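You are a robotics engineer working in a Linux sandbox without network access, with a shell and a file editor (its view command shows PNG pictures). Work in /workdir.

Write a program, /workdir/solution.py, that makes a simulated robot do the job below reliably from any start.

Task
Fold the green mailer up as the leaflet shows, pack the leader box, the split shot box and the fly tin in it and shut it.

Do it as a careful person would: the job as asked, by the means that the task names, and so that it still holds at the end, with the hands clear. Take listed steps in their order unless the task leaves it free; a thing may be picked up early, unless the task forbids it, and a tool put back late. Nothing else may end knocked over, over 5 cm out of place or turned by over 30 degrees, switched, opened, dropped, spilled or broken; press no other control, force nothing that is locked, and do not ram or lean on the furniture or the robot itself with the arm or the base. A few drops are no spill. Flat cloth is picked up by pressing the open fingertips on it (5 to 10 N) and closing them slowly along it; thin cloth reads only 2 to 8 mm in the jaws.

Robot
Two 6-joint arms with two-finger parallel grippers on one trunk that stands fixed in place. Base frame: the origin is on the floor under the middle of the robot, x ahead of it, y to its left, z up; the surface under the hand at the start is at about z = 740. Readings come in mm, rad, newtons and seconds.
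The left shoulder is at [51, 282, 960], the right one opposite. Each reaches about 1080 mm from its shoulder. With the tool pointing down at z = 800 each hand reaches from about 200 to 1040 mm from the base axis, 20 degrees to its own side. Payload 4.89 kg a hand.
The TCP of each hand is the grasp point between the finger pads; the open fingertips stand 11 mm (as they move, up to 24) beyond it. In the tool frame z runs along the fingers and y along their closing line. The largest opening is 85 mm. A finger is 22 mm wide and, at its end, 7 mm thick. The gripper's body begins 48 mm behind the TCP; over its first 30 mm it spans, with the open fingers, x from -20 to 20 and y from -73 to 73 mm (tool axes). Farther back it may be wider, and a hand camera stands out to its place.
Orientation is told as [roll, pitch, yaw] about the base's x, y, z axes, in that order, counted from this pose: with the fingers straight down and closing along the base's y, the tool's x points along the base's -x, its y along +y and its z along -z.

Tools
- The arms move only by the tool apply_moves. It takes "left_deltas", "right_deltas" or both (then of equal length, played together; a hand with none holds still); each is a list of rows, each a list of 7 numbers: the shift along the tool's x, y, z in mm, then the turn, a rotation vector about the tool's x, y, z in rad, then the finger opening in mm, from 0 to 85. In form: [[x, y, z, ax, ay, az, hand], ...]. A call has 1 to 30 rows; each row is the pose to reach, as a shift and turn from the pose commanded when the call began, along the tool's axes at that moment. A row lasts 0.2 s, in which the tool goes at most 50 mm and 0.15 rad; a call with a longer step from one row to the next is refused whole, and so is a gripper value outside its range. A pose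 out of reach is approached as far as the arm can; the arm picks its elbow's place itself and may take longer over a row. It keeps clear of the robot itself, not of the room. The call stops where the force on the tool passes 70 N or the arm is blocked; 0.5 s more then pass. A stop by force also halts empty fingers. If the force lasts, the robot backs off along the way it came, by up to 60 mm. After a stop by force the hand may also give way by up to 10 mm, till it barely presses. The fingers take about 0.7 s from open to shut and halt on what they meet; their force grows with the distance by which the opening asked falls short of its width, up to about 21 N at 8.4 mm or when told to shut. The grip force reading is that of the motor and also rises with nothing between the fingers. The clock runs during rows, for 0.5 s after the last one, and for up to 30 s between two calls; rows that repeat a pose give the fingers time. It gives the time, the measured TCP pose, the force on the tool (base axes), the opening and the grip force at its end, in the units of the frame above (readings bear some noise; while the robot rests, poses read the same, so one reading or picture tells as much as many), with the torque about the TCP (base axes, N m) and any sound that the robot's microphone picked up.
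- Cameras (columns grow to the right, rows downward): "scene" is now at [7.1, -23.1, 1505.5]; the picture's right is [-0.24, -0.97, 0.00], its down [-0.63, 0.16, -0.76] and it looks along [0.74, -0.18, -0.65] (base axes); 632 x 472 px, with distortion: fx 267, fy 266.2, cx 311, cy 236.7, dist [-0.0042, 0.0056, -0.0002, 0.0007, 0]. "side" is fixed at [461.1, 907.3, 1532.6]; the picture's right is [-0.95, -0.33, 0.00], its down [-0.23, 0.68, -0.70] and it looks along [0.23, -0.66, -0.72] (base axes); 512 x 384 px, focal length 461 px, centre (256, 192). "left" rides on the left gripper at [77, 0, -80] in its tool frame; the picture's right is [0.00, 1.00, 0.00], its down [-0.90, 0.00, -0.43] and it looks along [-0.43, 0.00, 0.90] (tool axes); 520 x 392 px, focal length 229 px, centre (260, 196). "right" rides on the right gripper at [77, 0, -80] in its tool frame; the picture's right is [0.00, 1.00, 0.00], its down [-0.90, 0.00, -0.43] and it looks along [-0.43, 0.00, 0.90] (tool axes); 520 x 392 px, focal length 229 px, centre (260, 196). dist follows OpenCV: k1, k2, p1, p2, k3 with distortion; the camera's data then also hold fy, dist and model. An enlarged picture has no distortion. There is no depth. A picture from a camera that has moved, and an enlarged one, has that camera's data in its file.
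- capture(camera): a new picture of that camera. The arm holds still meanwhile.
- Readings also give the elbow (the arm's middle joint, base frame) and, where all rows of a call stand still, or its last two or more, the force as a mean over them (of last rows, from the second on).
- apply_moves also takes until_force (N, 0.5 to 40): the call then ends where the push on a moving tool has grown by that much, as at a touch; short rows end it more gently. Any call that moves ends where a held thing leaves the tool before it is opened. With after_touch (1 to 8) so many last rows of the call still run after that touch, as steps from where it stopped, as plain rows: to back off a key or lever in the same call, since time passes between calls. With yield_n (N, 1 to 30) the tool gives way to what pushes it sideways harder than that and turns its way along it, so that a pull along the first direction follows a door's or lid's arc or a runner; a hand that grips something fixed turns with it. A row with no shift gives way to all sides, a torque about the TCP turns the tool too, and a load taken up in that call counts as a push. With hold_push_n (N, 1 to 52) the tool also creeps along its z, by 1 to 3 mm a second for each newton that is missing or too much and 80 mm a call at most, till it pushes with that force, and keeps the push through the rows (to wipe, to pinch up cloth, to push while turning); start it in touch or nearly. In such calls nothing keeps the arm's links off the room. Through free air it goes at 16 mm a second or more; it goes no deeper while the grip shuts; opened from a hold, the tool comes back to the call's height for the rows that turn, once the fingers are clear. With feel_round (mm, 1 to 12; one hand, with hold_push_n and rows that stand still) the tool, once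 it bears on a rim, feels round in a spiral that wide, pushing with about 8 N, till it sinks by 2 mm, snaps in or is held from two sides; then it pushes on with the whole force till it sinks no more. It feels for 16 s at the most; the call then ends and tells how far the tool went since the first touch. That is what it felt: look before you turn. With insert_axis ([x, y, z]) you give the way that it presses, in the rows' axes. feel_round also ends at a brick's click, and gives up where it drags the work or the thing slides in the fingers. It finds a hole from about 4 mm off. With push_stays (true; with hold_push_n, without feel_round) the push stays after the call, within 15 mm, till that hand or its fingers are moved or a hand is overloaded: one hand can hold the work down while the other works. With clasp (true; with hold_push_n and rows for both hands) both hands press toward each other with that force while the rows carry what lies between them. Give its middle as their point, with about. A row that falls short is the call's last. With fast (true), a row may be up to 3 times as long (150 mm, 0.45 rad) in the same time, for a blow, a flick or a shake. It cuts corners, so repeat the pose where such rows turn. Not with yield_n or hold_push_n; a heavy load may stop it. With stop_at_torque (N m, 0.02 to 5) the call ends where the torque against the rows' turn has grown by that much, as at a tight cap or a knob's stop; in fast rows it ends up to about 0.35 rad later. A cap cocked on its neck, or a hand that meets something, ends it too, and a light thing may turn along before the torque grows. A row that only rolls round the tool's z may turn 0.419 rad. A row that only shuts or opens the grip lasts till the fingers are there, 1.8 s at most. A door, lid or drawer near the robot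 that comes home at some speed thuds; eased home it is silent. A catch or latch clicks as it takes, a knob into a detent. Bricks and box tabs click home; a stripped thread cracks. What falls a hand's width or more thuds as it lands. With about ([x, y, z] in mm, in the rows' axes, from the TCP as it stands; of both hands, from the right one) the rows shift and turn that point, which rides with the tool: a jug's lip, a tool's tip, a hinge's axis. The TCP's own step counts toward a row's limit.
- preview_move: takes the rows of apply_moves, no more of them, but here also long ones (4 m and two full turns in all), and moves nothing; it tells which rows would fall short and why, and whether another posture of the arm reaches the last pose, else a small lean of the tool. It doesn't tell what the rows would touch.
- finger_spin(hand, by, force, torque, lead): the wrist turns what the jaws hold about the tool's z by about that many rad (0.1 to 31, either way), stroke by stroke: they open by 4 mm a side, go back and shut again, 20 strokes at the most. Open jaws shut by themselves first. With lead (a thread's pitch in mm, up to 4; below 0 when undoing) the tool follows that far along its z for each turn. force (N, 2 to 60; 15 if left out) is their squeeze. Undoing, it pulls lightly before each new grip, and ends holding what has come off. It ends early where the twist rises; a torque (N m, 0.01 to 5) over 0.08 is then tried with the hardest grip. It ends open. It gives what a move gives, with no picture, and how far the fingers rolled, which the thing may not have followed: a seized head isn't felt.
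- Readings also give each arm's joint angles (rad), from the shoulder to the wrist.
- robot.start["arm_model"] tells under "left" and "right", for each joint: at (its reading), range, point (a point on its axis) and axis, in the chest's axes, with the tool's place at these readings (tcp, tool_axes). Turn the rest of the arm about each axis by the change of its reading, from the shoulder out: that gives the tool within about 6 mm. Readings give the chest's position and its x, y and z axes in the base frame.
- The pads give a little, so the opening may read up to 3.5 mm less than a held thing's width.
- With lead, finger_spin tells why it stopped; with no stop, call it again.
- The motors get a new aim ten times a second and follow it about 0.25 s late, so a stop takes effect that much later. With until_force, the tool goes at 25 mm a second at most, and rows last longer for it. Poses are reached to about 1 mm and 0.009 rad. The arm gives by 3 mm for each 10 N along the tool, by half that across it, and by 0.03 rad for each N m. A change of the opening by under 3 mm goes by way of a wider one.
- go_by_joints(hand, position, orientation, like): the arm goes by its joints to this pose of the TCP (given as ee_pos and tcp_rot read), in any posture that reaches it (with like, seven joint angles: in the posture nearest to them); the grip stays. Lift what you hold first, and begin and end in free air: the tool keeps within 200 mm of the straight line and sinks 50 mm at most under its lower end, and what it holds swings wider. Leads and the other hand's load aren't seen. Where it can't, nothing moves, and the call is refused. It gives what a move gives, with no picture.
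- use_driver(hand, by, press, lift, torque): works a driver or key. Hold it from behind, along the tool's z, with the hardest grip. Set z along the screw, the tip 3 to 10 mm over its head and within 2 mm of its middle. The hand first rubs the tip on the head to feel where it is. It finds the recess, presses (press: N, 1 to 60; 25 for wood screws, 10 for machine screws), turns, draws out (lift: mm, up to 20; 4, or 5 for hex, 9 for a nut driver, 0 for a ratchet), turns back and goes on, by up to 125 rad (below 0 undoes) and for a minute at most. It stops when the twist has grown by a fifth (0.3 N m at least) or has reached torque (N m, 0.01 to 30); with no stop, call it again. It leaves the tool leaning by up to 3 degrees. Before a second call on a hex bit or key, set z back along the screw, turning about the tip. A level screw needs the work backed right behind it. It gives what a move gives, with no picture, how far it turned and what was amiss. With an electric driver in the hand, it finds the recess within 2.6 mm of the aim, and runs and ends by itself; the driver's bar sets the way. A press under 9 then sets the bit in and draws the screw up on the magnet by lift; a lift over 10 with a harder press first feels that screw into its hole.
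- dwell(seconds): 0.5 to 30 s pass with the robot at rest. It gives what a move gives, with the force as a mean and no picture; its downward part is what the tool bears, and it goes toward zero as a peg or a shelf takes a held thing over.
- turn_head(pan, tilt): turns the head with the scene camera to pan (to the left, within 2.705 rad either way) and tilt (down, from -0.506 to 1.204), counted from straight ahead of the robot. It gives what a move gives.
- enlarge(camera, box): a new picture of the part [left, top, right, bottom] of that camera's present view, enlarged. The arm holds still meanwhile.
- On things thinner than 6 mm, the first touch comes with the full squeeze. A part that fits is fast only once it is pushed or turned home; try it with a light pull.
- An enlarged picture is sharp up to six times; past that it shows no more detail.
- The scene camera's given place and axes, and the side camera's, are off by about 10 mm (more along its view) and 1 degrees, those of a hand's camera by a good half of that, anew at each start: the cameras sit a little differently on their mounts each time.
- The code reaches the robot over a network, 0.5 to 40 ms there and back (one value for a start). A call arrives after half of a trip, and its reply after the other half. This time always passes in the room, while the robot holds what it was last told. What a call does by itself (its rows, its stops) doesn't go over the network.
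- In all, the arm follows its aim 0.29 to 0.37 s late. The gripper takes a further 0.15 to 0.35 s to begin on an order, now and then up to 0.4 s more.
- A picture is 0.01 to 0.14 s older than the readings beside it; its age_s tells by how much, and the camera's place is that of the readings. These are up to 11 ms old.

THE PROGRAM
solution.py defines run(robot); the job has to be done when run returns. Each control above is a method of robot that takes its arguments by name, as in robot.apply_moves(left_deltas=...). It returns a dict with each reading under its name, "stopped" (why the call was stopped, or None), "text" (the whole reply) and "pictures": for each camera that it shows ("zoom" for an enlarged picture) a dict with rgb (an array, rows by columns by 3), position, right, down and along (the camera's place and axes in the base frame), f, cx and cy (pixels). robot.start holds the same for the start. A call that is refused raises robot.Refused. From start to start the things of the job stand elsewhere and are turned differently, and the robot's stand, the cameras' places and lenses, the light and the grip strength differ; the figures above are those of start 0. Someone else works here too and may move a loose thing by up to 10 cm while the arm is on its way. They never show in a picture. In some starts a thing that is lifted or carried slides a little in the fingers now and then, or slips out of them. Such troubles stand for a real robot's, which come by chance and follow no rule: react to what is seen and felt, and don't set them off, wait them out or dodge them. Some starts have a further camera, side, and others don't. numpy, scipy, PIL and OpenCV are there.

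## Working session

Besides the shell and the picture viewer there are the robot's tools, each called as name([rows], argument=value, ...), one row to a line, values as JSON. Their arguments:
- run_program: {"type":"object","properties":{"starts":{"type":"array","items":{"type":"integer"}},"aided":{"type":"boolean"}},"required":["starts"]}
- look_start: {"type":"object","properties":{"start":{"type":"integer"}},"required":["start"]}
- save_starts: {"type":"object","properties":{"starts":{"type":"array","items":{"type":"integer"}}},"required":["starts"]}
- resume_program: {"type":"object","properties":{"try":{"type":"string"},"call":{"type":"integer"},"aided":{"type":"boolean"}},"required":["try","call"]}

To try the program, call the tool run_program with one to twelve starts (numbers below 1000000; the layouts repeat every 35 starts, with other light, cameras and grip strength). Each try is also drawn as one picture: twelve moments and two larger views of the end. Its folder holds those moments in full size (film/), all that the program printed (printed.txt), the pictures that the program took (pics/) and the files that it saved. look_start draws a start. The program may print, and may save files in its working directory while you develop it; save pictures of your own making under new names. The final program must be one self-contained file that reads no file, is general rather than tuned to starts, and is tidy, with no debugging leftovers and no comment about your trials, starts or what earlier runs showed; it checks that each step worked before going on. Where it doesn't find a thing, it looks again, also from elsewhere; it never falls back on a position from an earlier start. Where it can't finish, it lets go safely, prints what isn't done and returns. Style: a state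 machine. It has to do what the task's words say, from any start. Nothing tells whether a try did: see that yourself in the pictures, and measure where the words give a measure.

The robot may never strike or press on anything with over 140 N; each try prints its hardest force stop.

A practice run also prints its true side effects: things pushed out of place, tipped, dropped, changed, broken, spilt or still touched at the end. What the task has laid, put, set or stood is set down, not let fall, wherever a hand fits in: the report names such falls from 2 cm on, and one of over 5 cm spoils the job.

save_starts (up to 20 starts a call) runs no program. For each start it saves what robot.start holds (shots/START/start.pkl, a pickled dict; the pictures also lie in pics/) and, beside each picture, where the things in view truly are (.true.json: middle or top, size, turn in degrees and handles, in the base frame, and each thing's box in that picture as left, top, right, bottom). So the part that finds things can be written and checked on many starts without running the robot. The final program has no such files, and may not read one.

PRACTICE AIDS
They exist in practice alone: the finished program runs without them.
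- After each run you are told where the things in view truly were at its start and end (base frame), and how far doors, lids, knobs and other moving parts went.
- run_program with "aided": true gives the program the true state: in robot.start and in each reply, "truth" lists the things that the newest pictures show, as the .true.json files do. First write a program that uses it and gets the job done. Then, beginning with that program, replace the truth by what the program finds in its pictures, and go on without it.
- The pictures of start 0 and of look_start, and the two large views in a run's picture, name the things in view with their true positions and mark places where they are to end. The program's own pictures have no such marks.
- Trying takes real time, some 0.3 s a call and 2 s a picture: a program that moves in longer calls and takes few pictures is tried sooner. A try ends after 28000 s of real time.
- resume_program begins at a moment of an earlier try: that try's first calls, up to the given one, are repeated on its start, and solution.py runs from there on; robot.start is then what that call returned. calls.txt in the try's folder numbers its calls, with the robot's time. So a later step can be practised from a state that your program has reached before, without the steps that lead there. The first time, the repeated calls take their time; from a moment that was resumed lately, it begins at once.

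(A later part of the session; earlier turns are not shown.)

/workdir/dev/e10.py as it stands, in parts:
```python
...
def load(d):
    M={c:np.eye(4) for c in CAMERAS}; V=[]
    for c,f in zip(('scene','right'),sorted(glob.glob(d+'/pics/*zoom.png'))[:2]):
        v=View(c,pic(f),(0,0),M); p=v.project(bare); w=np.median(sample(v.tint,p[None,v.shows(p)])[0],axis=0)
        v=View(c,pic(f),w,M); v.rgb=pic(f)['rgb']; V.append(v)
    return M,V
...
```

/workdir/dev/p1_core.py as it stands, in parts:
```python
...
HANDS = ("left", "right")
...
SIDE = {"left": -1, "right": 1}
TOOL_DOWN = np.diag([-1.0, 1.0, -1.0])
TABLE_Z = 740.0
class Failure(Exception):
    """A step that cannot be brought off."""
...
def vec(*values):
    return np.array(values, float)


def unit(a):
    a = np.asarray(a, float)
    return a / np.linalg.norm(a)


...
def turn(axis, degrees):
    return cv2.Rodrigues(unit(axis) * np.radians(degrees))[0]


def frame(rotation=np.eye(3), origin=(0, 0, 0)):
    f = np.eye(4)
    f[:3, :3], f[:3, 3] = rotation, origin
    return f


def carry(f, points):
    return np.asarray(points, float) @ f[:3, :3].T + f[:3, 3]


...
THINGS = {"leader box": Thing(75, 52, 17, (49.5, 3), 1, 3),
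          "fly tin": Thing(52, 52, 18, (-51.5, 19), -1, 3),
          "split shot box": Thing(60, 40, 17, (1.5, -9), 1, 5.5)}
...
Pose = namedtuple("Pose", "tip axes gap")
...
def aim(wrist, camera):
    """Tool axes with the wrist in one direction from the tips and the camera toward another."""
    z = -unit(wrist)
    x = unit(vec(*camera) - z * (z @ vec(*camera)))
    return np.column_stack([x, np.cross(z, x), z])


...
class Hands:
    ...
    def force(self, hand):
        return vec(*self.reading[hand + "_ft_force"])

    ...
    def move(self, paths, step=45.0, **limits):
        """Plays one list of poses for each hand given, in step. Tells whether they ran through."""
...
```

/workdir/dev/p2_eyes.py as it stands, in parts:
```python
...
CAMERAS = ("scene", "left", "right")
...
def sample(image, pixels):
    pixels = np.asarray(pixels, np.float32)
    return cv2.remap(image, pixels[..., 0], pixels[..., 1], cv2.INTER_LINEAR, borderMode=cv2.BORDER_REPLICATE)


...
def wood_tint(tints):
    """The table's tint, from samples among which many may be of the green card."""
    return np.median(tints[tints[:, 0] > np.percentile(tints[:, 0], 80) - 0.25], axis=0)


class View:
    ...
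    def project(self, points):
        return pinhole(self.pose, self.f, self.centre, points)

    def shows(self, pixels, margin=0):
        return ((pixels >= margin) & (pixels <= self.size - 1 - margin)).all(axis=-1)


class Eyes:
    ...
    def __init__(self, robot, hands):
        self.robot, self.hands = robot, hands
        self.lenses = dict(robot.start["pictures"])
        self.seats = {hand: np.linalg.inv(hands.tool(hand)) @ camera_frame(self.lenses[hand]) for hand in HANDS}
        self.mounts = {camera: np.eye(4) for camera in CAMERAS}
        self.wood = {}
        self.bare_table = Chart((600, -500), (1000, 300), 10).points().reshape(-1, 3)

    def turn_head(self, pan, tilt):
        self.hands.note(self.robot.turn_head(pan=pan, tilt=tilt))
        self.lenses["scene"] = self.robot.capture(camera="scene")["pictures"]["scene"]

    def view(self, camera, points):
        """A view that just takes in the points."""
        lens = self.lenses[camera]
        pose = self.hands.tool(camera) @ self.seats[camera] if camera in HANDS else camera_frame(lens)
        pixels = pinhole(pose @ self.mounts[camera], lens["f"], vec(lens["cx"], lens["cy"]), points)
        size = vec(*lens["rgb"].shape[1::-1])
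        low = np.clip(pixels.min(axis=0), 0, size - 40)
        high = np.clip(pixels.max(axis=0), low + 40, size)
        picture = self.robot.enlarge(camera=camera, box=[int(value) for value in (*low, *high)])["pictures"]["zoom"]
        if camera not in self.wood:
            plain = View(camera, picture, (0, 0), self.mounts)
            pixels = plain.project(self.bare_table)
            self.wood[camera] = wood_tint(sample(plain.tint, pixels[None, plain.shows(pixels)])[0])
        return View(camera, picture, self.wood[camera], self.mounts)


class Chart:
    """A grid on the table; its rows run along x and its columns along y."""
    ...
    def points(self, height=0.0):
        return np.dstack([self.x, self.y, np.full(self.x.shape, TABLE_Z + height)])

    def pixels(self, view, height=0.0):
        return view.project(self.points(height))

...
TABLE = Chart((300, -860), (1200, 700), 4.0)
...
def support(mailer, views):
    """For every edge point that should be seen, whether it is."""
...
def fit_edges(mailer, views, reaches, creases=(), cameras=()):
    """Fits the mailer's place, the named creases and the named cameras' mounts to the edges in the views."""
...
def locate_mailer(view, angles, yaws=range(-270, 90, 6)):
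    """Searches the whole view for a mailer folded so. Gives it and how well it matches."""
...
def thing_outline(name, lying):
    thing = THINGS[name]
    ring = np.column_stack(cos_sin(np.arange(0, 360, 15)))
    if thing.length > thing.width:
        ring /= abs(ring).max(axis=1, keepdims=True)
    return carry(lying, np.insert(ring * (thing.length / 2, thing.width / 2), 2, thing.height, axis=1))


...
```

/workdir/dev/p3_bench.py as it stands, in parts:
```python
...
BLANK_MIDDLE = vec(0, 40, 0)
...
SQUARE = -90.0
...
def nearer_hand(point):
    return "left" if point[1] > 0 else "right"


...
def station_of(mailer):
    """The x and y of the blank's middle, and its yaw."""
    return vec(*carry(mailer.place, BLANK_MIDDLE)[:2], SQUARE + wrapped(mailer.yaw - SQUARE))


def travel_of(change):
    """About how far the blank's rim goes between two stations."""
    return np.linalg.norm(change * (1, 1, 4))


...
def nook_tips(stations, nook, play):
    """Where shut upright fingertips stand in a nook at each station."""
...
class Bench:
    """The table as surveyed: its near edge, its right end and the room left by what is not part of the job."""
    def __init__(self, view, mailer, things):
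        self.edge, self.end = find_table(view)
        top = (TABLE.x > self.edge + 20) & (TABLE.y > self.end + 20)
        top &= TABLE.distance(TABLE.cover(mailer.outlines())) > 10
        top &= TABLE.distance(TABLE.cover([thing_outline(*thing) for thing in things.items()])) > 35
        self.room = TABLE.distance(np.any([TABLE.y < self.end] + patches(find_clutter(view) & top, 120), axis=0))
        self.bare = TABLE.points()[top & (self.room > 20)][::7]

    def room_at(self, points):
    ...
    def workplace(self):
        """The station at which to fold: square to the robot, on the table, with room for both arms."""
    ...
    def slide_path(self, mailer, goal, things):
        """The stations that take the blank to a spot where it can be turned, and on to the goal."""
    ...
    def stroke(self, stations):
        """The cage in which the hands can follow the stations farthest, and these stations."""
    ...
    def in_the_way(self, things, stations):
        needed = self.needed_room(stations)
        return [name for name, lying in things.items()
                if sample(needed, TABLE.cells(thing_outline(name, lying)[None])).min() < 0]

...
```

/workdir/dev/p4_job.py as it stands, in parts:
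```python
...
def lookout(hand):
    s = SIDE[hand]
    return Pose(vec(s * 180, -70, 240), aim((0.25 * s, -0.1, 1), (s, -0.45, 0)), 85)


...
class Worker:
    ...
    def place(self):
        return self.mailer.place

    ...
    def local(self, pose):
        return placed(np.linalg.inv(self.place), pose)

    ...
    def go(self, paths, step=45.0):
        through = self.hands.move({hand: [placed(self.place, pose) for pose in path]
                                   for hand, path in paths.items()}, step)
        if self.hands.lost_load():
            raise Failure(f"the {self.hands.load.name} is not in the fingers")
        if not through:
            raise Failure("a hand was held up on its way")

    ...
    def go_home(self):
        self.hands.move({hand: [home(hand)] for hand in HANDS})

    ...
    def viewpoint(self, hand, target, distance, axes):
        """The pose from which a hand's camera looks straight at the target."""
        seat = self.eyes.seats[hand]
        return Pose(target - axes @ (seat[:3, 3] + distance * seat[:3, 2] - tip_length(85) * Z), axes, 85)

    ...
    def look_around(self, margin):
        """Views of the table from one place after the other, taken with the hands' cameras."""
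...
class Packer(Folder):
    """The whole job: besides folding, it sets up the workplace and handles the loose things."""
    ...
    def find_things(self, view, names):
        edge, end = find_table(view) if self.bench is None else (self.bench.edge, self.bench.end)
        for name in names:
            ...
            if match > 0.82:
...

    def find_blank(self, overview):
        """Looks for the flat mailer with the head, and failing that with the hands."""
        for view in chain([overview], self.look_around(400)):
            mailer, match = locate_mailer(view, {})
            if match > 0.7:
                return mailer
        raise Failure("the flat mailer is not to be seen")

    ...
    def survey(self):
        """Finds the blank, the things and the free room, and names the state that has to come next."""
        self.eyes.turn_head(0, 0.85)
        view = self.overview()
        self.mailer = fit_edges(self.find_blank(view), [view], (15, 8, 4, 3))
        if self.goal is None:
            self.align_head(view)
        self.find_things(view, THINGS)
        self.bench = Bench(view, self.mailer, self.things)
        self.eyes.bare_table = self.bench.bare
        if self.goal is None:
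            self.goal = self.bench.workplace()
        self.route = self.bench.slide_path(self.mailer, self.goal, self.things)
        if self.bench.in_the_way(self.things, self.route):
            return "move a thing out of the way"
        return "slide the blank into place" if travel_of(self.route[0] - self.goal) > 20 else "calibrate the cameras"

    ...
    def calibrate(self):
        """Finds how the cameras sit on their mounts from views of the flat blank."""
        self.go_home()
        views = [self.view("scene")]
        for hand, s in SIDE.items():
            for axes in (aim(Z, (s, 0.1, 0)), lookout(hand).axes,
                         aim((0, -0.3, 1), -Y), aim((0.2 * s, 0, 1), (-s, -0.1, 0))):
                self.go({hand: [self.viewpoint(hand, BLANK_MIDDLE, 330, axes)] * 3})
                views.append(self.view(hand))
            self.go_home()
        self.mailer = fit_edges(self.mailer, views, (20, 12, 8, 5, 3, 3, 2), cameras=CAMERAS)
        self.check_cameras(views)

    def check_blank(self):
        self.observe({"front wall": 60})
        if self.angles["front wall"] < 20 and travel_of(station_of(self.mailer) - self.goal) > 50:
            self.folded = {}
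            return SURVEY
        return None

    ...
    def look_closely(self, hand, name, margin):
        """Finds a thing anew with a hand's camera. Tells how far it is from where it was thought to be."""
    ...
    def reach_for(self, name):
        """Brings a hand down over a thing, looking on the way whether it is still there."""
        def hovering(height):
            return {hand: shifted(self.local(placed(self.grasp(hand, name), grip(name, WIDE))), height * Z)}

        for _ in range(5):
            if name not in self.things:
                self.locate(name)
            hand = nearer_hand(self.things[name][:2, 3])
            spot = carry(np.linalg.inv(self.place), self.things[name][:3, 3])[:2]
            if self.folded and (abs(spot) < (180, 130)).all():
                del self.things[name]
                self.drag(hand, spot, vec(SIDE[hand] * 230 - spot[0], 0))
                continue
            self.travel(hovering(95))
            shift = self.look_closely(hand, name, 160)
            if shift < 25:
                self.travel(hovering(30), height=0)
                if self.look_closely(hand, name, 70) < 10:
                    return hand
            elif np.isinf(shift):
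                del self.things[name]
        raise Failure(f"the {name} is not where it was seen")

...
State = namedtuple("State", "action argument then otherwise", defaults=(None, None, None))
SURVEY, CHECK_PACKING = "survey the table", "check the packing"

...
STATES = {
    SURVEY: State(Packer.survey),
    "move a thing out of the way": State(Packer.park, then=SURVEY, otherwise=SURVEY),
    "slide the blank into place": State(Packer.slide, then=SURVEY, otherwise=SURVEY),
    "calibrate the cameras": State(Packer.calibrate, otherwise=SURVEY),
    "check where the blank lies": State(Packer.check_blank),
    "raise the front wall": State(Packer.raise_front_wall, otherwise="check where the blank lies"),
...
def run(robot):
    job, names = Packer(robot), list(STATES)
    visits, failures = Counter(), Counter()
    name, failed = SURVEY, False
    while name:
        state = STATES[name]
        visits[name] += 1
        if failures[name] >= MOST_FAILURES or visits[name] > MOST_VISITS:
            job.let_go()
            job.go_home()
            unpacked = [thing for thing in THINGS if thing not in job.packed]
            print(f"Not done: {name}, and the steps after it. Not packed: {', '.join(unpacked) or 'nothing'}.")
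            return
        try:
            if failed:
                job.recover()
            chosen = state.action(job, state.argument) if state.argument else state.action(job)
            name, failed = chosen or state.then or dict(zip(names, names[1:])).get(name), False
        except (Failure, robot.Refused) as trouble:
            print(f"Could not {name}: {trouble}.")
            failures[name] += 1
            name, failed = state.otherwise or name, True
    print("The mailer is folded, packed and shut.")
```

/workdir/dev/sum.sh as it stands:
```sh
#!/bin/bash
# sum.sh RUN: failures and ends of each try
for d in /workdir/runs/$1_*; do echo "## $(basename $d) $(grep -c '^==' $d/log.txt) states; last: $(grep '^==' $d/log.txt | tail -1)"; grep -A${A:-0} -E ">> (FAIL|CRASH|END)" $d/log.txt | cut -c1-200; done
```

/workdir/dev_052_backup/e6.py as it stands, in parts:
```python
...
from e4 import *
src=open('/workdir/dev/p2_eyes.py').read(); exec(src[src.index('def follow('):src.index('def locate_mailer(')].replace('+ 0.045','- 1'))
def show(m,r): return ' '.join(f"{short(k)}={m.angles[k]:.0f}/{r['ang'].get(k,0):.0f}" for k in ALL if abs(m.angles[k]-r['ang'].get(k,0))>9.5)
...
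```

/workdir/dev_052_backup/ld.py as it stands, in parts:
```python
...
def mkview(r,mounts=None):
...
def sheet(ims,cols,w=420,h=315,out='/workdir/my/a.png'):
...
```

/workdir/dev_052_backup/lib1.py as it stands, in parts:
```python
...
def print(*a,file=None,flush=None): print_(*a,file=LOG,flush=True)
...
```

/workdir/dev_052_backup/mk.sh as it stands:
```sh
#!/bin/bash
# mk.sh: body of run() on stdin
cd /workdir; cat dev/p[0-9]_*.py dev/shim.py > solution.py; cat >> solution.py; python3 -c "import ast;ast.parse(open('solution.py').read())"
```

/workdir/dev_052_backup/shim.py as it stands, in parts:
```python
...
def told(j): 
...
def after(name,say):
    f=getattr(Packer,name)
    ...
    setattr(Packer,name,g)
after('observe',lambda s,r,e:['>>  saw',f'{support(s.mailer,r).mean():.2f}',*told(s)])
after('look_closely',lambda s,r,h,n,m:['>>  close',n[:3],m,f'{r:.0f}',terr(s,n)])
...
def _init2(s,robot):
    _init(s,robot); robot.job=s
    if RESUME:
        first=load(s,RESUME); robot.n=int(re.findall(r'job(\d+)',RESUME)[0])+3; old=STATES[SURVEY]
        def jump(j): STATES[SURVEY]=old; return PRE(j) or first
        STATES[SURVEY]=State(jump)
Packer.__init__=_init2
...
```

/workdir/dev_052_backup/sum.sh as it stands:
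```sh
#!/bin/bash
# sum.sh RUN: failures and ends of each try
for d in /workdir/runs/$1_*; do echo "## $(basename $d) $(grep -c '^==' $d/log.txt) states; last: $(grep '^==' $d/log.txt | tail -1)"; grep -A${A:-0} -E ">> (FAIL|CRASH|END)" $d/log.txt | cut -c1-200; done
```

run_program(starts=[9019,10025,5007], aided=true)

```text
start 9019: the program ran to its end; ended at 159 s after 81 calls; force stops 1, the hardest at 70 N; side effects: none; picture: runs/055_start9019/film.png
truly, at the start (base frame, mm): green mailer middle [544.0, 1.0, 741.0], turned -82.0 degrees; leader box middle [688.0, -179.0, 748.0], turned 113.0 degrees; green mailer inside top [548.0, 1.0, 743.0], turned -82.0 degrees; split shot box middle [504.0, -317.0, 748.0], turned 64.0 degrees; fly tin middle [630.0, 387.0, 749.0], turned -95.0 degrees; green mailer left wall top middle [522.0, 164.0, 741.0], turned to -0.0 degrees (shut 90.0, open 0.0); green mailer left inner wall middle [517.0, 198.0, 741.0], turned to -0.0 degrees (shut 90.0, open 0.0); green mailer left back ear middle [609.0, 128.0, 741.0], turned to 0.0 degrees (shut 90.0, open 0.0); green mailer left outer wall middle [526.0, 129.0, 741.0], turned to -0.0 degrees (shut 90.0, open 0.0); green mailer left lid wing middle [692.0, 132.0, 741.0], turned to 0.0 degrees (shut 90.0, open 0.0); green mailer left front ear middle [447.0, 106.0, 741.0], turned to -0.0 degrees (shut 90.0, open 0.0); green mailer right inner wall middle [572.0, -196.0, 741.0], turned to -0.0 degrees (shut 90.0, open 0.0); green mailer right wall top middle [567.0, -163.0, 741.0], turned to -0.0 degrees (shut 90.0, open 0.0); green mailer right back ear middle [641.0, -105.0, 741.0], turned to 0.0 degrees (shut 90.0, open 0.0); green mailer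 back wall middle [627.0, 12.0, 741.0], turned to -0.0 degrees (shut 90.0, open 0.0); green mailer right outer wall middle [562.0, -128.0, 741.0], turned to -0.0 degrees (shut 90.0, open 0.0)
truly, at the end (base frame, mm): green mailer middle [561.0, 20.0, 742.0], turned -89.0 degrees; leader box middle [691.0, -320.0, 748.0], turned 180.0 degrees; green mailer inside top [565.0, 20.0, 743.0], turned -89.0 degrees; split shot box middle [504.0, -317.0, 748.0], turned 64.0 degrees; fly tin middle [630.0, 387.0, 749.0], turned -95.0 degrees; green mailer right front ear middle [505.0, -99.0, 771.0], turned to -10.9 degrees (shut 90.0, open 0.0); green mailer left front ear middle [501.0, 136.0, 771.0], turned to -10.9 degrees (shut 90.0, open 0.0); green mailer right wall top middle [564.0, -145.0, 742.0], turned to 0.0 degrees (shut 90.0, open 0.0); green mailer right inner wall middle [565.0, -179.0, 742.0], turned to 0.0 degrees (shut 90.0, open 0.0); green mailer left inner wall middle [557.0, 218.0, 742.0], turned to -0.0 degrees (shut 90.0, open 0.0); green mailer left wall top middle [557.0, 184.0, 742.0], turned to -0.0 degrees (shut 90.0, open 0.0); green mailer right outer wall middle [563.0, -110.0, 742.0], turned to 0.0 degrees (shut 90.0, open 0.0); green mailer left outer wall middle [558.0, 150.0, 742.0], turned to 0.0 degrees (shut 90.0, open 0.0); green mailer front wall middle [507.0, 18.0, 773.0], turned to 86.1 degrees (shut 90.0, open 0.0); green mailer right back ear middle [645.0, -96.0, 742.0], turned to 0.0 degrees (shut 90.0, open 0.0); green mailer left back ear middle [640.0, 139.0, 742.0], turned to 0.1 degrees (shut 90.0, open 0.0)
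truly, parts that move: green mailer left wall top turns from 90 (shut) to 0 (open) degrees: -0 at the start, -0 to -0 on the way, -0 at the end; green mailer left inner wall turns from 90 (shut) to 0 (open) degrees: -0 at the start, -0 to -0 on the way, -0 at the end; green mailer left back ear turns from 90 (shut) to 0 (open) degrees: 0 at the start, 0 to 0.1 on the way, 0.1 at the end; green mailer left outer wall turns from 90 (shut) to 0 (open) degrees: -0 at the start, -0 to -0 on the way, 0 at the end; green mailer left lid wing turns from 90 (shut) to 0 (open) degrees: 0 at the start, 0 to 0 on the way, 0 at the end; green mailer left front ear turns from 90 (shut) to 0 (open) degrees: -0 at the start, -24.8 to -0 on the way, -10.9 at the end; green mailer right inner wall turns from 90 (shut) to 0 (open) degrees: -0 at the start, -0 to -0 on the way, 0 at the end; green mailer right wall top turns from 90 (shut) to 0 (open) degrees: -0 at the start, -0 to -0 on the way, 0 at the end
Could not slide the blank into place: a hand was held up on its way.

start 10025: the program ran to its end; ended at 134 s after 72 calls; force stops 0; side effects: none; picture: runs/055_start10025/film.png
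truly, at the start (base frame, mm): green mailer middle [666.0, -58.0, 741.0], turned -102.0 degrees; leader box middle [815.0, -300.0, 748.0], turned 52.0 degrees; green mailer inside top [670.0, -59.0, 743.0], turned -102.0 degrees; split shot box middle [925.0, -334.0, 748.0], turned -27.0 degrees; fly tin middle [710.0, 382.0, 749.0], turned -134.0 degrees; green mailer right inner wall middle [626.0, -253.0, 741.0], turned to -0.0 degrees (shut 90.0, open 0.0); green mailer right wall top middle [633.0, -220.0, 741.0], turned to -0.0 degrees (shut 90.0, open 0.0); green mailer left front ear middle [609.0, 73.0, 741.0], turned to -0.0 degrees (shut 90.0, open 0.0); green mailer right outer wall middle [640.0, -185.0, 741.0], turned to -0.0 degrees (shut 90.0, open 0.0); green mailer right front ear middle [562.0, -157.0, 741.0], turned to -0.0 degrees (shut 90.0, open 0.0); green mailer left outer wall middle [692.0, 69.0, 741.0], turned to -0.0 degrees (shut 90.0, open 0.0); green mailer left wall top middle [699.0, 103.0, 741.0], turned to -0.0 degrees (shut 90.0, open 0.0); green mailer right back ear middle [722.0, -190.0, 741.0], turned to 0.0 degrees (shut 90.0, open 0.0); green mailer left inner wall middle [706.0, 137.0, 741.0], turned to -0.0 degrees (shut 90.0, open 0.0); green mailer front wall middle [585.0, -42.0, 741.0], turned to 0.0 degrees (shut 90.0, open 0.0); green mailer right lid wing middle [805.0, -199.0, 741.0], turned to 0.0 degrees (shut 90.0, open 0.0)
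truly, at the end (base frame, mm): green mailer middle [677.0, -1.0, 742.0], turned -90.0 degrees; leader box middle [810.0, -340.0, 748.0], turned 1.0 degrees; green mailer inside top [681.0, -1.0, 743.0], turned -90.0 degrees; split shot box middle [925.0, -334.0, 748.0], turned -27.0 degrees; fly tin middle [710.0, 382.0, 749.0], turned -134.0 degrees; green mailer right front ear middle [619.0, -117.0, 771.0], turned to -9.9 degrees (shut 90.0, open 0.0); green mailer left front ear middle [621.0, 117.0, 771.0], turned to -9.9 degrees (shut 90.0, open 0.0); green mailer right inner wall middle [676.0, -199.0, 742.0], turned to -0.0 degrees (shut 90.0, open 0.0); green mailer right wall top middle [676.0, -166.0, 742.0], turned to 0.0 degrees (shut 90.0, open 0.0); green mailer left inner wall middle [679.0, 198.0, 742.0], turned to 0.0 degrees (shut 90.0, open 0.0); green mailer left wall top middle [678.0, 164.0, 742.0], turned to 0.0 degrees (shut 90.0, open 0.0); green mailer right outer wall middle [676.0, -131.0, 742.0], turned to 0.1 degrees (shut 90.0, open 0.0); green mailer left outer wall middle [678.0, 129.0, 742.0], turned to 0.0 degrees (shut 90.0, open 0.0); green mailer front wall middle [624.0, 0.0, 773.0], turned to 85.7 degrees (shut 90.0, open 0.0); green mailer right back ear middle [758.0, -119.0, 742.0], turned to 0.0 degrees (shut 90.0, open 0.0); green mailer left back ear middle [760.0, 116.0, 742.0], turned to 0.0 degrees (shut 90.0, open 0.0)
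truly, parts that move: green mailer right inner wall turns from 90 (shut) to 0 (open) degrees: -0 at the start, -0 to -0 on the way, -0 at the end; green mailer right wall top turns from 90 (shut) to 0 (open) degrees: -0 at the start, -0 to -0 on the way, 0 at the end; green mailer left front ear turns from 90 (shut) to 0 (open) degrees: -0 at the start, -23.2 to 0.5 on the way, -9.9 at the end; green mailer right outer wall turns from 90 (shut) to 0 (open) degrees: -0 at the start, -0 to 0.1 on the way, 0.1 at the end; green mailer right front ear turns from 90 (shut) to 0 (open) degrees: -0 at the start, -23.2 to -0 on the way, -9.9 at the end; green mailer left outer wall turns from 90 (shut) to 0 (open) degrees: -0 at the start, -0 to -0 on the way, 0 at the end; green mailer left wall top turns from 90 (shut) to 0 (open) degrees: -0 at the start, -0 to -0 on the way, 0 at the end; green mailer right back ear turns from 90 (shut) to 0 (open) degrees: 0 at the start, 0 to 0 on the way, 0 at the end

start 5007: the program ran to its end; ended at 200 s after 158 calls; force stops 0; side effects: none; picture: runs/055_start5007/film.png
truly, at the start (base frame, mm): green mailer middle [805.0, -32.0, 741.0], turned 80.0 degrees; leader box middle [713.0, -408.0, 748.0], turned -128.0 degrees; green mailer inside top [801.0, -32.0, 743.0], turned 80.0 degrees; split shot box middle [834.0, -323.0, 748.0], turned 2.0 degrees; fly tin middle [583.0, 183.0, 749.0], turned 17.0 degrees; green mailer right lid wing middle [662.0, 104.0, 741.0], turned to 0.0 degrees (shut 90.0, open 0.0); green mailer tuck flap middle [566.0, 9.0, 741.0], turned to -0.0 degrees (shut 90.0, open 0.0); green mailer right back ear middle [744.0, 97.0, 741.0], turned to 0.0 degrees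 (shut 90.0, open 0.0); green mailer lid middle [642.0, -4.0, 741.0], turned to -0.0 degrees (shut 90.0, open 0.0); green mailer back wall middle [723.0, -18.0, 741.0], turned to -0.0 degrees (shut 90.0, open 0.0); green mailer left inner wall middle [770.0, -228.0, 741.0], turned to -0.0 degrees (shut 90.0, open 0.0); green mailer left wall top middle [776.0, -195.0, 741.0], turned to -0.0 degrees (shut 90.0, open 0.0); green mailer left back ear middle [704.0, -134.0, 741.0], turned to 0.0 degrees (shut 90.0, open 0.0); green mailer right outer wall middle [827.0, 96.0, 741.0], turned to -0.0 degrees (shut 90.0, open 0.0); green mailer right wall top middle [833.0, 130.0, 741.0], turned to -0.0 degrees (shut 90.0, open 0.0); green mailer left lid wing middle [624.0, -113.0, 741.0], turned to 0.0 degrees (shut 90.0, open 0.0)
truly, at the end (base frame, mm): green mailer middle [805.0, -32.0, 741.0], turned 80.0 degrees; leader box middle [713.0, -408.0, 748.0], turned -128.0 degrees; green mailer inside top [801.0, -32.0, 743.0], turned 80.0 degrees; split shot box middle [834.0, -323.0, 748.0], turned 2.0 degrees; fly tin middle [583.0, 183.0, 749.0], turned 17.0 degrees
truly, parts that move: green mailer right lid wing turns from 90 (shut) to 0 (open) degrees: 0 at the start, 0 to 0 on the way, 0 at the end; green mailer tuck flap turns from 90 (shut) to 0 (open) degrees: -0 at the start, -0 to -0 on the way, -0 at the end; green mailer right back ear turns from 90 (shut) to 0 (open) degrees: 0 at the start, 0 to 0 on the way, 0 at the end; green mailer lid turns from 90 (shut) to 0 (open) degrees: -0 at the start, -0 to -0 on the way, -0 at the end; green mailer back wall turns from 90 (shut) to 0 (open) degrees: -0 at the start, -0 to -0 on the way, -0 at the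 end; green mailer left inner wall turns from 90 (shut) to 0 (open) degrees: -0 at the start, -0 to -0 on the way, -0 at the end; green mailer left wall top turns from 90 (shut) to 0 (open) degrees: -0 at the start, -0 to -0 on the way, -0 at the end; green mailer left back ear turns from 90 (shut) to 0 (open) degrees: 0 at the start, 0 to 0 on the way, 0 at the end
Could not move a thing out of the way: the fly tin is not where it was seen.
Could not move a thing out of the way: the fly tin is not where it was seen.
Could not move a thing out of the way: the fly tin is not where it was seen.
Could not move a thing out of the way: the fly tin is not where it was seen.
Could not move a thing out of the way: the fly tin is not where it was seen.
Could not move a thing out of the way: the fly tin is not where it was seen.
Not done: move a thing out of the way, and the steps after it. Not packed: leader box, fly tin, split shot box.
```

```bash
cd /workdir; dev/sum.sh 055; grep -A6 "== slide" runs/055_start9019/log.txt | cut -c1-190; grep -A16 "== raise the front" runs/055_start10025/log.txt | cut -c1-190
```

```text
## 055_start10025 9 states; last: == raise the back wall call 72
## 055_start5007 13 states; last: == survey the table call 152
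>> FAIL move a thing out of the way : the fly tin is not where it was seen
--
>> FAIL move a thing out of the way : the fly tin is not where it was seen
--
>> FAIL move a thing out of the way : the fly tin is not where it was seen
--
>> FAIL move a thing out of the way : the fly tin is not where it was seen
--
>> FAIL move a thing out of the way : the fly tin is not where it was seen
--
>> FAIL move a thing out of the way : the fly tin is not where it was seen
--
>> END 199.9
## 055_start9019 11 states; last: == raise the back wall call 81
>> FAIL slide the blank into place : a hand was held up on its way
== slide the blank into place call 22
 23 t47 L(-164,77,98.7)g0 R(164,-80,99.7)g0 | 
 24 t48 L(-163,77,9.6)g0 R(163,-81,10.1)g0 | 
 25 t49 L(-164,77,0.0)g0 fL(-1,-0,5) R(162,-80,0.1)g0 fR(3,-3,9) | 
 26 t51 L(-153,68,0.3)g0 fL(1,-1,2) R(152,-69,0.3)g0 fR(0,-1,3) |  stopped in row 5 (right hand): the force on the tool passed its limit at 70 N (the reading
>> FAIL slide the blank into place : a hand was held up on its way
 27 t55 L(-155,68,240.5)g0 R(152,-70,239.8)g0 | 
--
== slide the blank into place call 31
 32 t67 L(-164,77,98.2)g0 R(165,-81,98.7)g0 | 
 33 t68 L(-163,77,11.4)g0 R(164,-80,11.0)g0 | 
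 34 t69 L(-163,79,-0.1)g0 fL(1,1,4) R(164,-80,0.0)g0 fR(3,-0,7) | 
 35 t72 L(-149,75,0.1)g0 fL(2,-5,9) R(149,-64,-0.1)g0 fR(5,-8,13) | M=(559,19,-89,0)
 36 t73 L(-155,83,2.8)g0 R(154,-69,3.1)g0 | 
 37 t75 L(-155,81,98.6)g0 R(154,-70,98.5)g0 | 
== raise the front wall call 56
 57 t99 L(-26,-131,6.8)g0 R(-9,21,15.9)g71 | 
 58 t100 R(-11,19,7.0)g75 fR(2,-5,33) | 
 59 t102 L(-25,-125,0.4)g0 fL(0,-7,0) | 
 60 t103 L(-25,-125,0.5)g0 fL(-3,-14,4) | 
 61 t106 L(-25,-119,28.8)g0 fL(-1,-11,0) fR(2,2,31) | F=27
 62 t108 L(-25,-95,52.2)g0 | F=13
 63 t110 L(-25,-138,27.9)g0 | 
 64 t116 L(-24,-20,27.1)g0 fL(-0,-8,13) | F=143 M=(678,-1,-90,0) lfe=-16 rfe=-16
 65 t126 | F=145 lfe=-23 rfe=-23
 66 t128 L(-25,-109,73.2)g0 | F=86 lfe=-10 rfe=-10
 67 t129 R(-10,19,12.0)g70 |  stopped in row 3 (right hand): HELD
 68 t131 L(-25,-109,73.1)g0 R(-10,21,17.5)g70 | 
 69 t134 L(-180,-74,240.4)g85 R(180,-70,239.1)g85 | 
>>  saw 0.91 [678.  -0. -90.] [-0.3  0.4 -0. ] F=86 lfe=-8 rfe=-9
== raise the back wall call 72
```

```bash
cd /workdir; sed -n 1,30p runs/055_start5007/log.txt | cut -c1-170; cat > dev/e13.py <<'E'
import sys; sys.path.insert(0,'/workdir/dev')
from ld import *
R=[pickle.load(open(f,'rb')) for f in sorted(glob.glob('/workdir/runs/055_start5007/v*.pkl'))[:8]]; ims=[]
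for r in R[2:8]:
    v=mkview(r); im=v.rgb.copy()
    for p in v.project(thing_outline('fly tin',r['th']['fly tin'])): cv2.circle(im,tuple(np.int32(p).tolist()),2,(255,0,255),-1)
    ims.append(im); print(r['camera'],r['wood']*100)
sheet(ims,3)
E
python3 dev/e13.py
```

```text
== survey the table call 0
 1 turn_head | M=(805,-32,80,0) fly=(583,183,749,17,0) lea=(713,-408,748,-128,0) spl=(834,-323,748,2,0)
 3 t3 L(310,386,409.0)g85 R(-358,267,409.7)g85 | 
 5 t8 R(2,92,270.9)g85 | 
>>  survey [802. -28.  80.] [ 4.3  3.3 -0.2] l[ -0.2 -19.2   2. ] f[ 0.5  5.1 -0. ] s[-1.8  5.1  0. ] goal [671.   0.] 41
== move a thing out of the way call 6
 7 t16 L(178,262,99.8)g83 | 
>>  close fly 160 7 [ 3.8 -1.2 -0. ]
 9 t18 L(173,254,34.6)g83 | 
>>  close fly 70 inf [ 3.8 -1.2 -0. ]
 11 t19 L(174,255,100.1)g83 | 
>>  close fly 160 0 [ 3.8 -1.2 -0. ]
 13 t21 L(175,253,36.8)g83 | 
>>  close fly 70 inf [ 3.8 -1.2 -0. ]
 15 t23 L(174,254,100.6)g83 | 
>>  close fly 160 0 [ 3.8 -1.2 -0. ]
 17 t24 L(176,255,36.6)g83 | 
>>  close fly 70 inf [ 3.8 -1.2 -0. ]
 19 t26 L(176,255,101.5)g83 | 
>>  close fly 160 0 [ 3.8 -1.2 -0. ]
 21 t27 L(175,256,37.6)g83 | 
>>  close fly 70 inf [ 3.8 -1.2 -0. ]
 23 t29 L(176,256,101.5)g83 | 
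>>  close fly 160 0 [ 3.8 -1.2 -0. ]
 25 t31 L(176,256,37.9)g83 | 
>>  close fly 70 inf [ 3.8 -1.2 -0. ]
>> FAIL move a thing out of the way : the fly tin is not where it was seen
 27 t36 L(174,277,241.1)g85 R(1,92,271.0)g85 | 
== survey the table call 27
 30 t40 L(311,385,411.2)g85 R(-360,267,409.4)g85 | 
left [ 33.8 -59.1]
left [ 33.8 -59.1]
left [ 33.8 -59.1]
left [ 33.8 -59.1]
left [ 33.8 -59.1]
left [ 33.8 -59.1]
```

View /workdir/my/a.png

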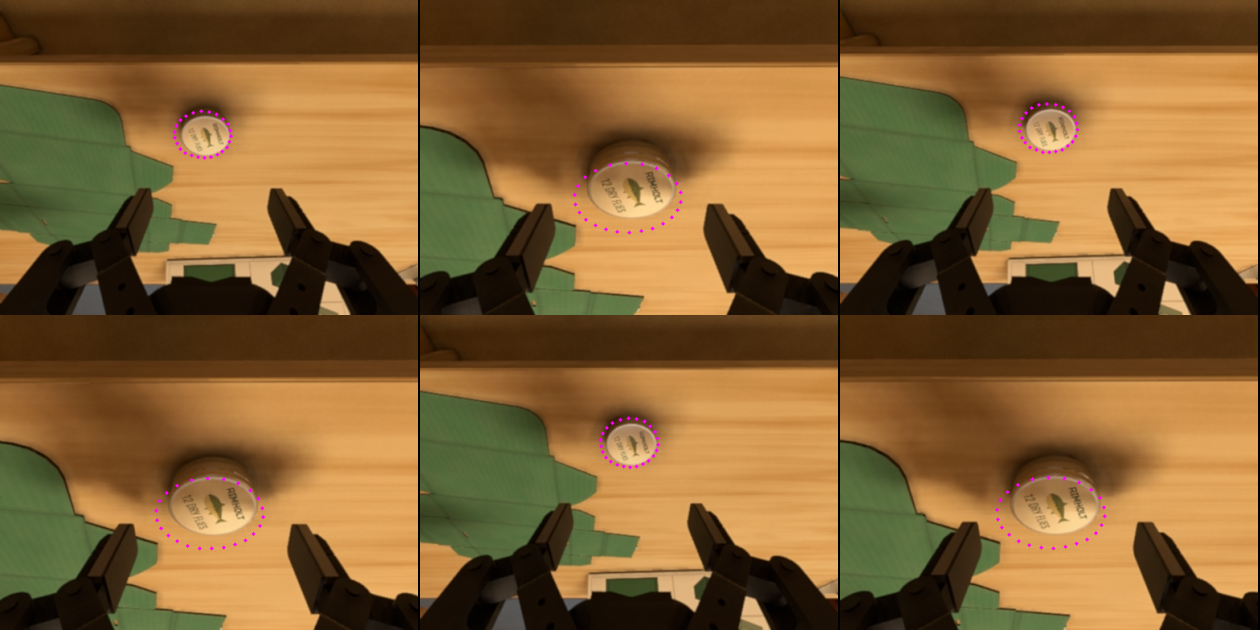

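```bash
cd /workdir; python3 - <<'E'
def rep(p,a,b):
    s=open(p).read(); assert s.count(a)==1,a; open(p,'w').write(s.replace(a,b))
p='dev/p4_job.py'
s=open(p).read()
i=s.index('    def find_blank(self, overview):'); j=s.index('    def check_blank(self):')
s=s[:i]+'''    def find_blank(self):
        """Looks for the flat mailer with the head, and failing that with the hands. Gives the head's view."""
        overview = self.overview()
        for view in chain([overview], self.look_around(400)):
            mailer, match = locate_mailer(view, {})
            if match > 0.7:
                self.mailer = fit_edges(mailer, [overview], (15, 8, 4, 3))
                return overview
        raise Failure("the flat mailer is not to be seen")

    def align_head(self):
        """Corrects the head camera's aim by a closer look at the blank with a hand's camera."""
        self.eyes.mounts.update({camera: np.eye(4) for camera in CAMERAS})
        self.eyes.turn_head(0, 0.85)
        overview = self.find_blank()
        hand, middle = nearer_hand(self.place[:2, 3]), carry(self.place, BLANK_MIDDLE)
        self.hands.move({hand: [self.viewpoint(hand, middle, next(self.distances), TOOL_DOWN)]})
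        view = self.view(hand, 90)
        mailer, _ = locate_mailer(view, {}, [self.mailer.yaw])
        self.mailer = fit_edges(mailer or self.mailer, [view], (25, 15, 8, 4, 3))
        rays = [unit(carry(np.linalg.inv(overview.pose), point)) for point in (middle, carry(self.place, BLANK_MIDDLE))]
        self.eyes.mounts["scene"] = frame(cv2.Rodrigues(np.cross(*rays))[0])
        self.fit_mounts([view, overview], ("scene", hand))

    def calibrate(self, distance):
        """Finds how the cameras sit on their mounts from views of the flat blank."""
        x, y, _ = station_of(self.mailer)
        target, square = vec(min(x, 740), np.clip(y, -60, 60), TABLE_Z), turn(Z, SQUARE)
        self.go_home()
        views = [self.view("scene")]
        for hand, s in SIDE.items():
            for axes in (aim(Z, (s, 0.1, 0)), lookout(hand).axes,
                         aim((0, -0.3, 1), -Y), aim((0.2 * s, 0, 1), (-s, -0.1, 0))):
                pose = self.viewpoint(hand, target, distance, square @ axes)
                self.hands.move({hand: [pose] * 3})
                views.append(self.view(hand))
            self.go_home()
        self.fit_mounts(views, CAMERAS)

    def fit_mounts(self, views, cameras):
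        self.mailer = fit_edges(self.mailer, views, (20, 12, 8, 5, 3, 3, 2), cameras=cameras)
        if support(self.mailer, views).mean() < 0.55:
            raise Failure("the views of the blank do not agree")

    def survey(self):
        """Finds the blank, the things and the free room, and names the state that has to come next."""
        view = self.find_blank()
        self.find_things(view, THINGS)
        self.bench = Bench(view, self.mailer, self.things)
        self.eyes.bare_table = self.bench.bare
        if self.goal is None:
            self.goal = self.bench.workplace()
        self.route = self.bench.slide_path(self.mailer, self.goal, self.things)
        if self.bench.in_the_way(self.things, self.route):
            return "move a thing out of the way"
        return "slide the blank into place" if travel_of(self.route[0] - self.goal) > 20 else "refine the calibration"

    def slide(self):
        """Slides the blank over the table between the fingertips of both hands, which barely touch the table."""
        def caging(part, play, height):
            return {hand: [self.local(Pose(vec(*tip, levels[hand] + height), TOOL_DOWN, 0))
                           for tip in nook_tips(part, nook, play)]
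                    for hand, nook in zip(HANDS, cage)}

        cage, stations = self.bench.stroke(self.route)
        if len(stations) < 2:
            raise Failure("the blank lies out of reach")
        levels = dict.fromkeys(HANDS, TABLE_Z)
        self.go(caging(stations[:1], 14, 100))
        self.go(caging(stations[:1], 14, 12))
        self.go(caging(stations[:1], 14, -2), step=6)
        levels = {hand: TABLE_Z - 2 + np.clip(0.3 * self.hands.force(hand)[2], 0, 3) for hand in HANDS}
        self.go(caging(stations[:1], 14, 0))
        self.go(caging(stations, 1.5, 0), step=7)
        self.go(caging(stations[-1:], 8, 4), step=6)
        self.go(caging(stations[-1:], 8, 100))

'''+s[j:]
open(p,'w').write(s)
rep(p,'''        self.eyes.bare_table = self.bench.bare
''','')
rep('dev/p3_bench.py','''        self.bare = TABLE.points()[top & (self.room > 20)][::7]
''','')
rep('dev/p2_eyes.py','''        self.bare_table = Chart((600, -500), (1000, 300), 10).points().reshape(-1, 3)
''','')
rep('dev/p2_eyes.py','''            pixels = plain.project(self.bare_table)
''','''            pixels = Chart((600, -500), (1000, 300), 10).pixels(plain).reshape(-1, 2)
''')
rep(p,'''SURVEY, CHECK_PACKING = "survey the table", "check the packing"''','''ALIGN, SURVEY, CHECK_PACKING = "align the head camera", "survey the table", "check the packing"''')
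rep(p,'''    SURVEY: State(Packer.survey),
''','''    ALIGN: State(Packer.align_head),
    "calibrate the cameras": State(Packer.calibrate, 490, otherwise=ALIGN),
    SURVEY: State(Packer.survey),
''')
rep(p,'''    "calibrate the cameras": State(Packer.calibrate, otherwise=SURVEY),
''','''    "refine the calibration": State(Packer.calibrate, 330, otherwise=ALIGN),
''')
rep(p,"name, failed = SURVEY, False","name, failed = ALIGN, False")
rep(p,'''        for _ in range(5):
            if name not in self.things:''','''        for attempt in range(5):
            if name not in self.things:''')
rep(p,"if self.look_closely(hand, name, 70) < 10:","if self.look_closely(hand, name, 70) < 10 or (attempt > 1 and shift < 3):")
rep(p,"views.append(self.view(hand))","views.append(self.view(hand, distance / 5 - 36))") if False else None
rep('dev/shim.py',"old=STATES[SURVEY]","old=STATES[ALIGN]"); rep('dev/shim.py',"STATES[SURVEY]=old","STATES[ALIGN]=old"); rep('dev/shim.py',"STATES[SURVEY]=State(jump)","STATES[ALIGN]=State(jump)")
rep('dev/shim.py',"after('observe',","after('fit_mounts',lambda s,r,v,c:['>>  mounts',' '.join(f'{support(s.mailer,[x]).mean():.2f}' for x in v),*told(s),*[f'{k[0]}{m[:3,3].round()}' for k,m in s.eyes.mounts.items()],*[(100*w).round() for w in s.eyes.wood.values()]])\nafter('observe',")
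E
cat > dev/e14.py <<'E'
import sys; sys.path.insert(0,'/workdir/dev')
from ld import *
# green share of the wood sample in the first calibration view of each hand
for d in sorted(glob.glob('/workdir/runs/052_*'))[:6]:
    R=[pickle.load(open(f,'rb')) for f in sorted(glob.glob(d+'/v*.pkl'))[:30]]; C=[r for r in R if r['tag'].startswith('calib')]; o=[]
    for r in (C[1],C[5]):
        v=mkview(dict(r,wood=(0,0))); p=Chart((600,-500),(1000,300),10).pixels(v).reshape(-1,2); t=sample(v.tint,p[None,v.shows(p)])[0]
        o+=[f'{(t[:,0]<-.02).mean():.2f}',(100*wood_tint(t)).round(),(100*r['wood']).round()]
    print(*o)
E
python3 dev/e14.py; echo "STOP='raise the back wall'" | dev/mk.sh
```

```text
0.46 [ 29. -53.] [ 29. -54.] 0.48 [ 28. -53.] [ 30. -56.]
0.53 [ 27. -51.] [ 26. -49.] 0.55 [ 30. -53.] [ 29. -53.]
0.48 [ 30. -54.] [ 29. -53.] 0.51 [ 25. -51.] [ 28. -57.]
0.37 [ 30. -53.] [ 30. -54.] 0.47 [ 28. -50.] [ 32. -55.]
0.46 [ 20. -36.] [ 19. -37.] 0.47 [ 19. -36.] [ 23. -42.]
0.49 [ 21. -42.] [ 18. -42.] 0.50 [ 29. -47.] [ 33. -53.]
```

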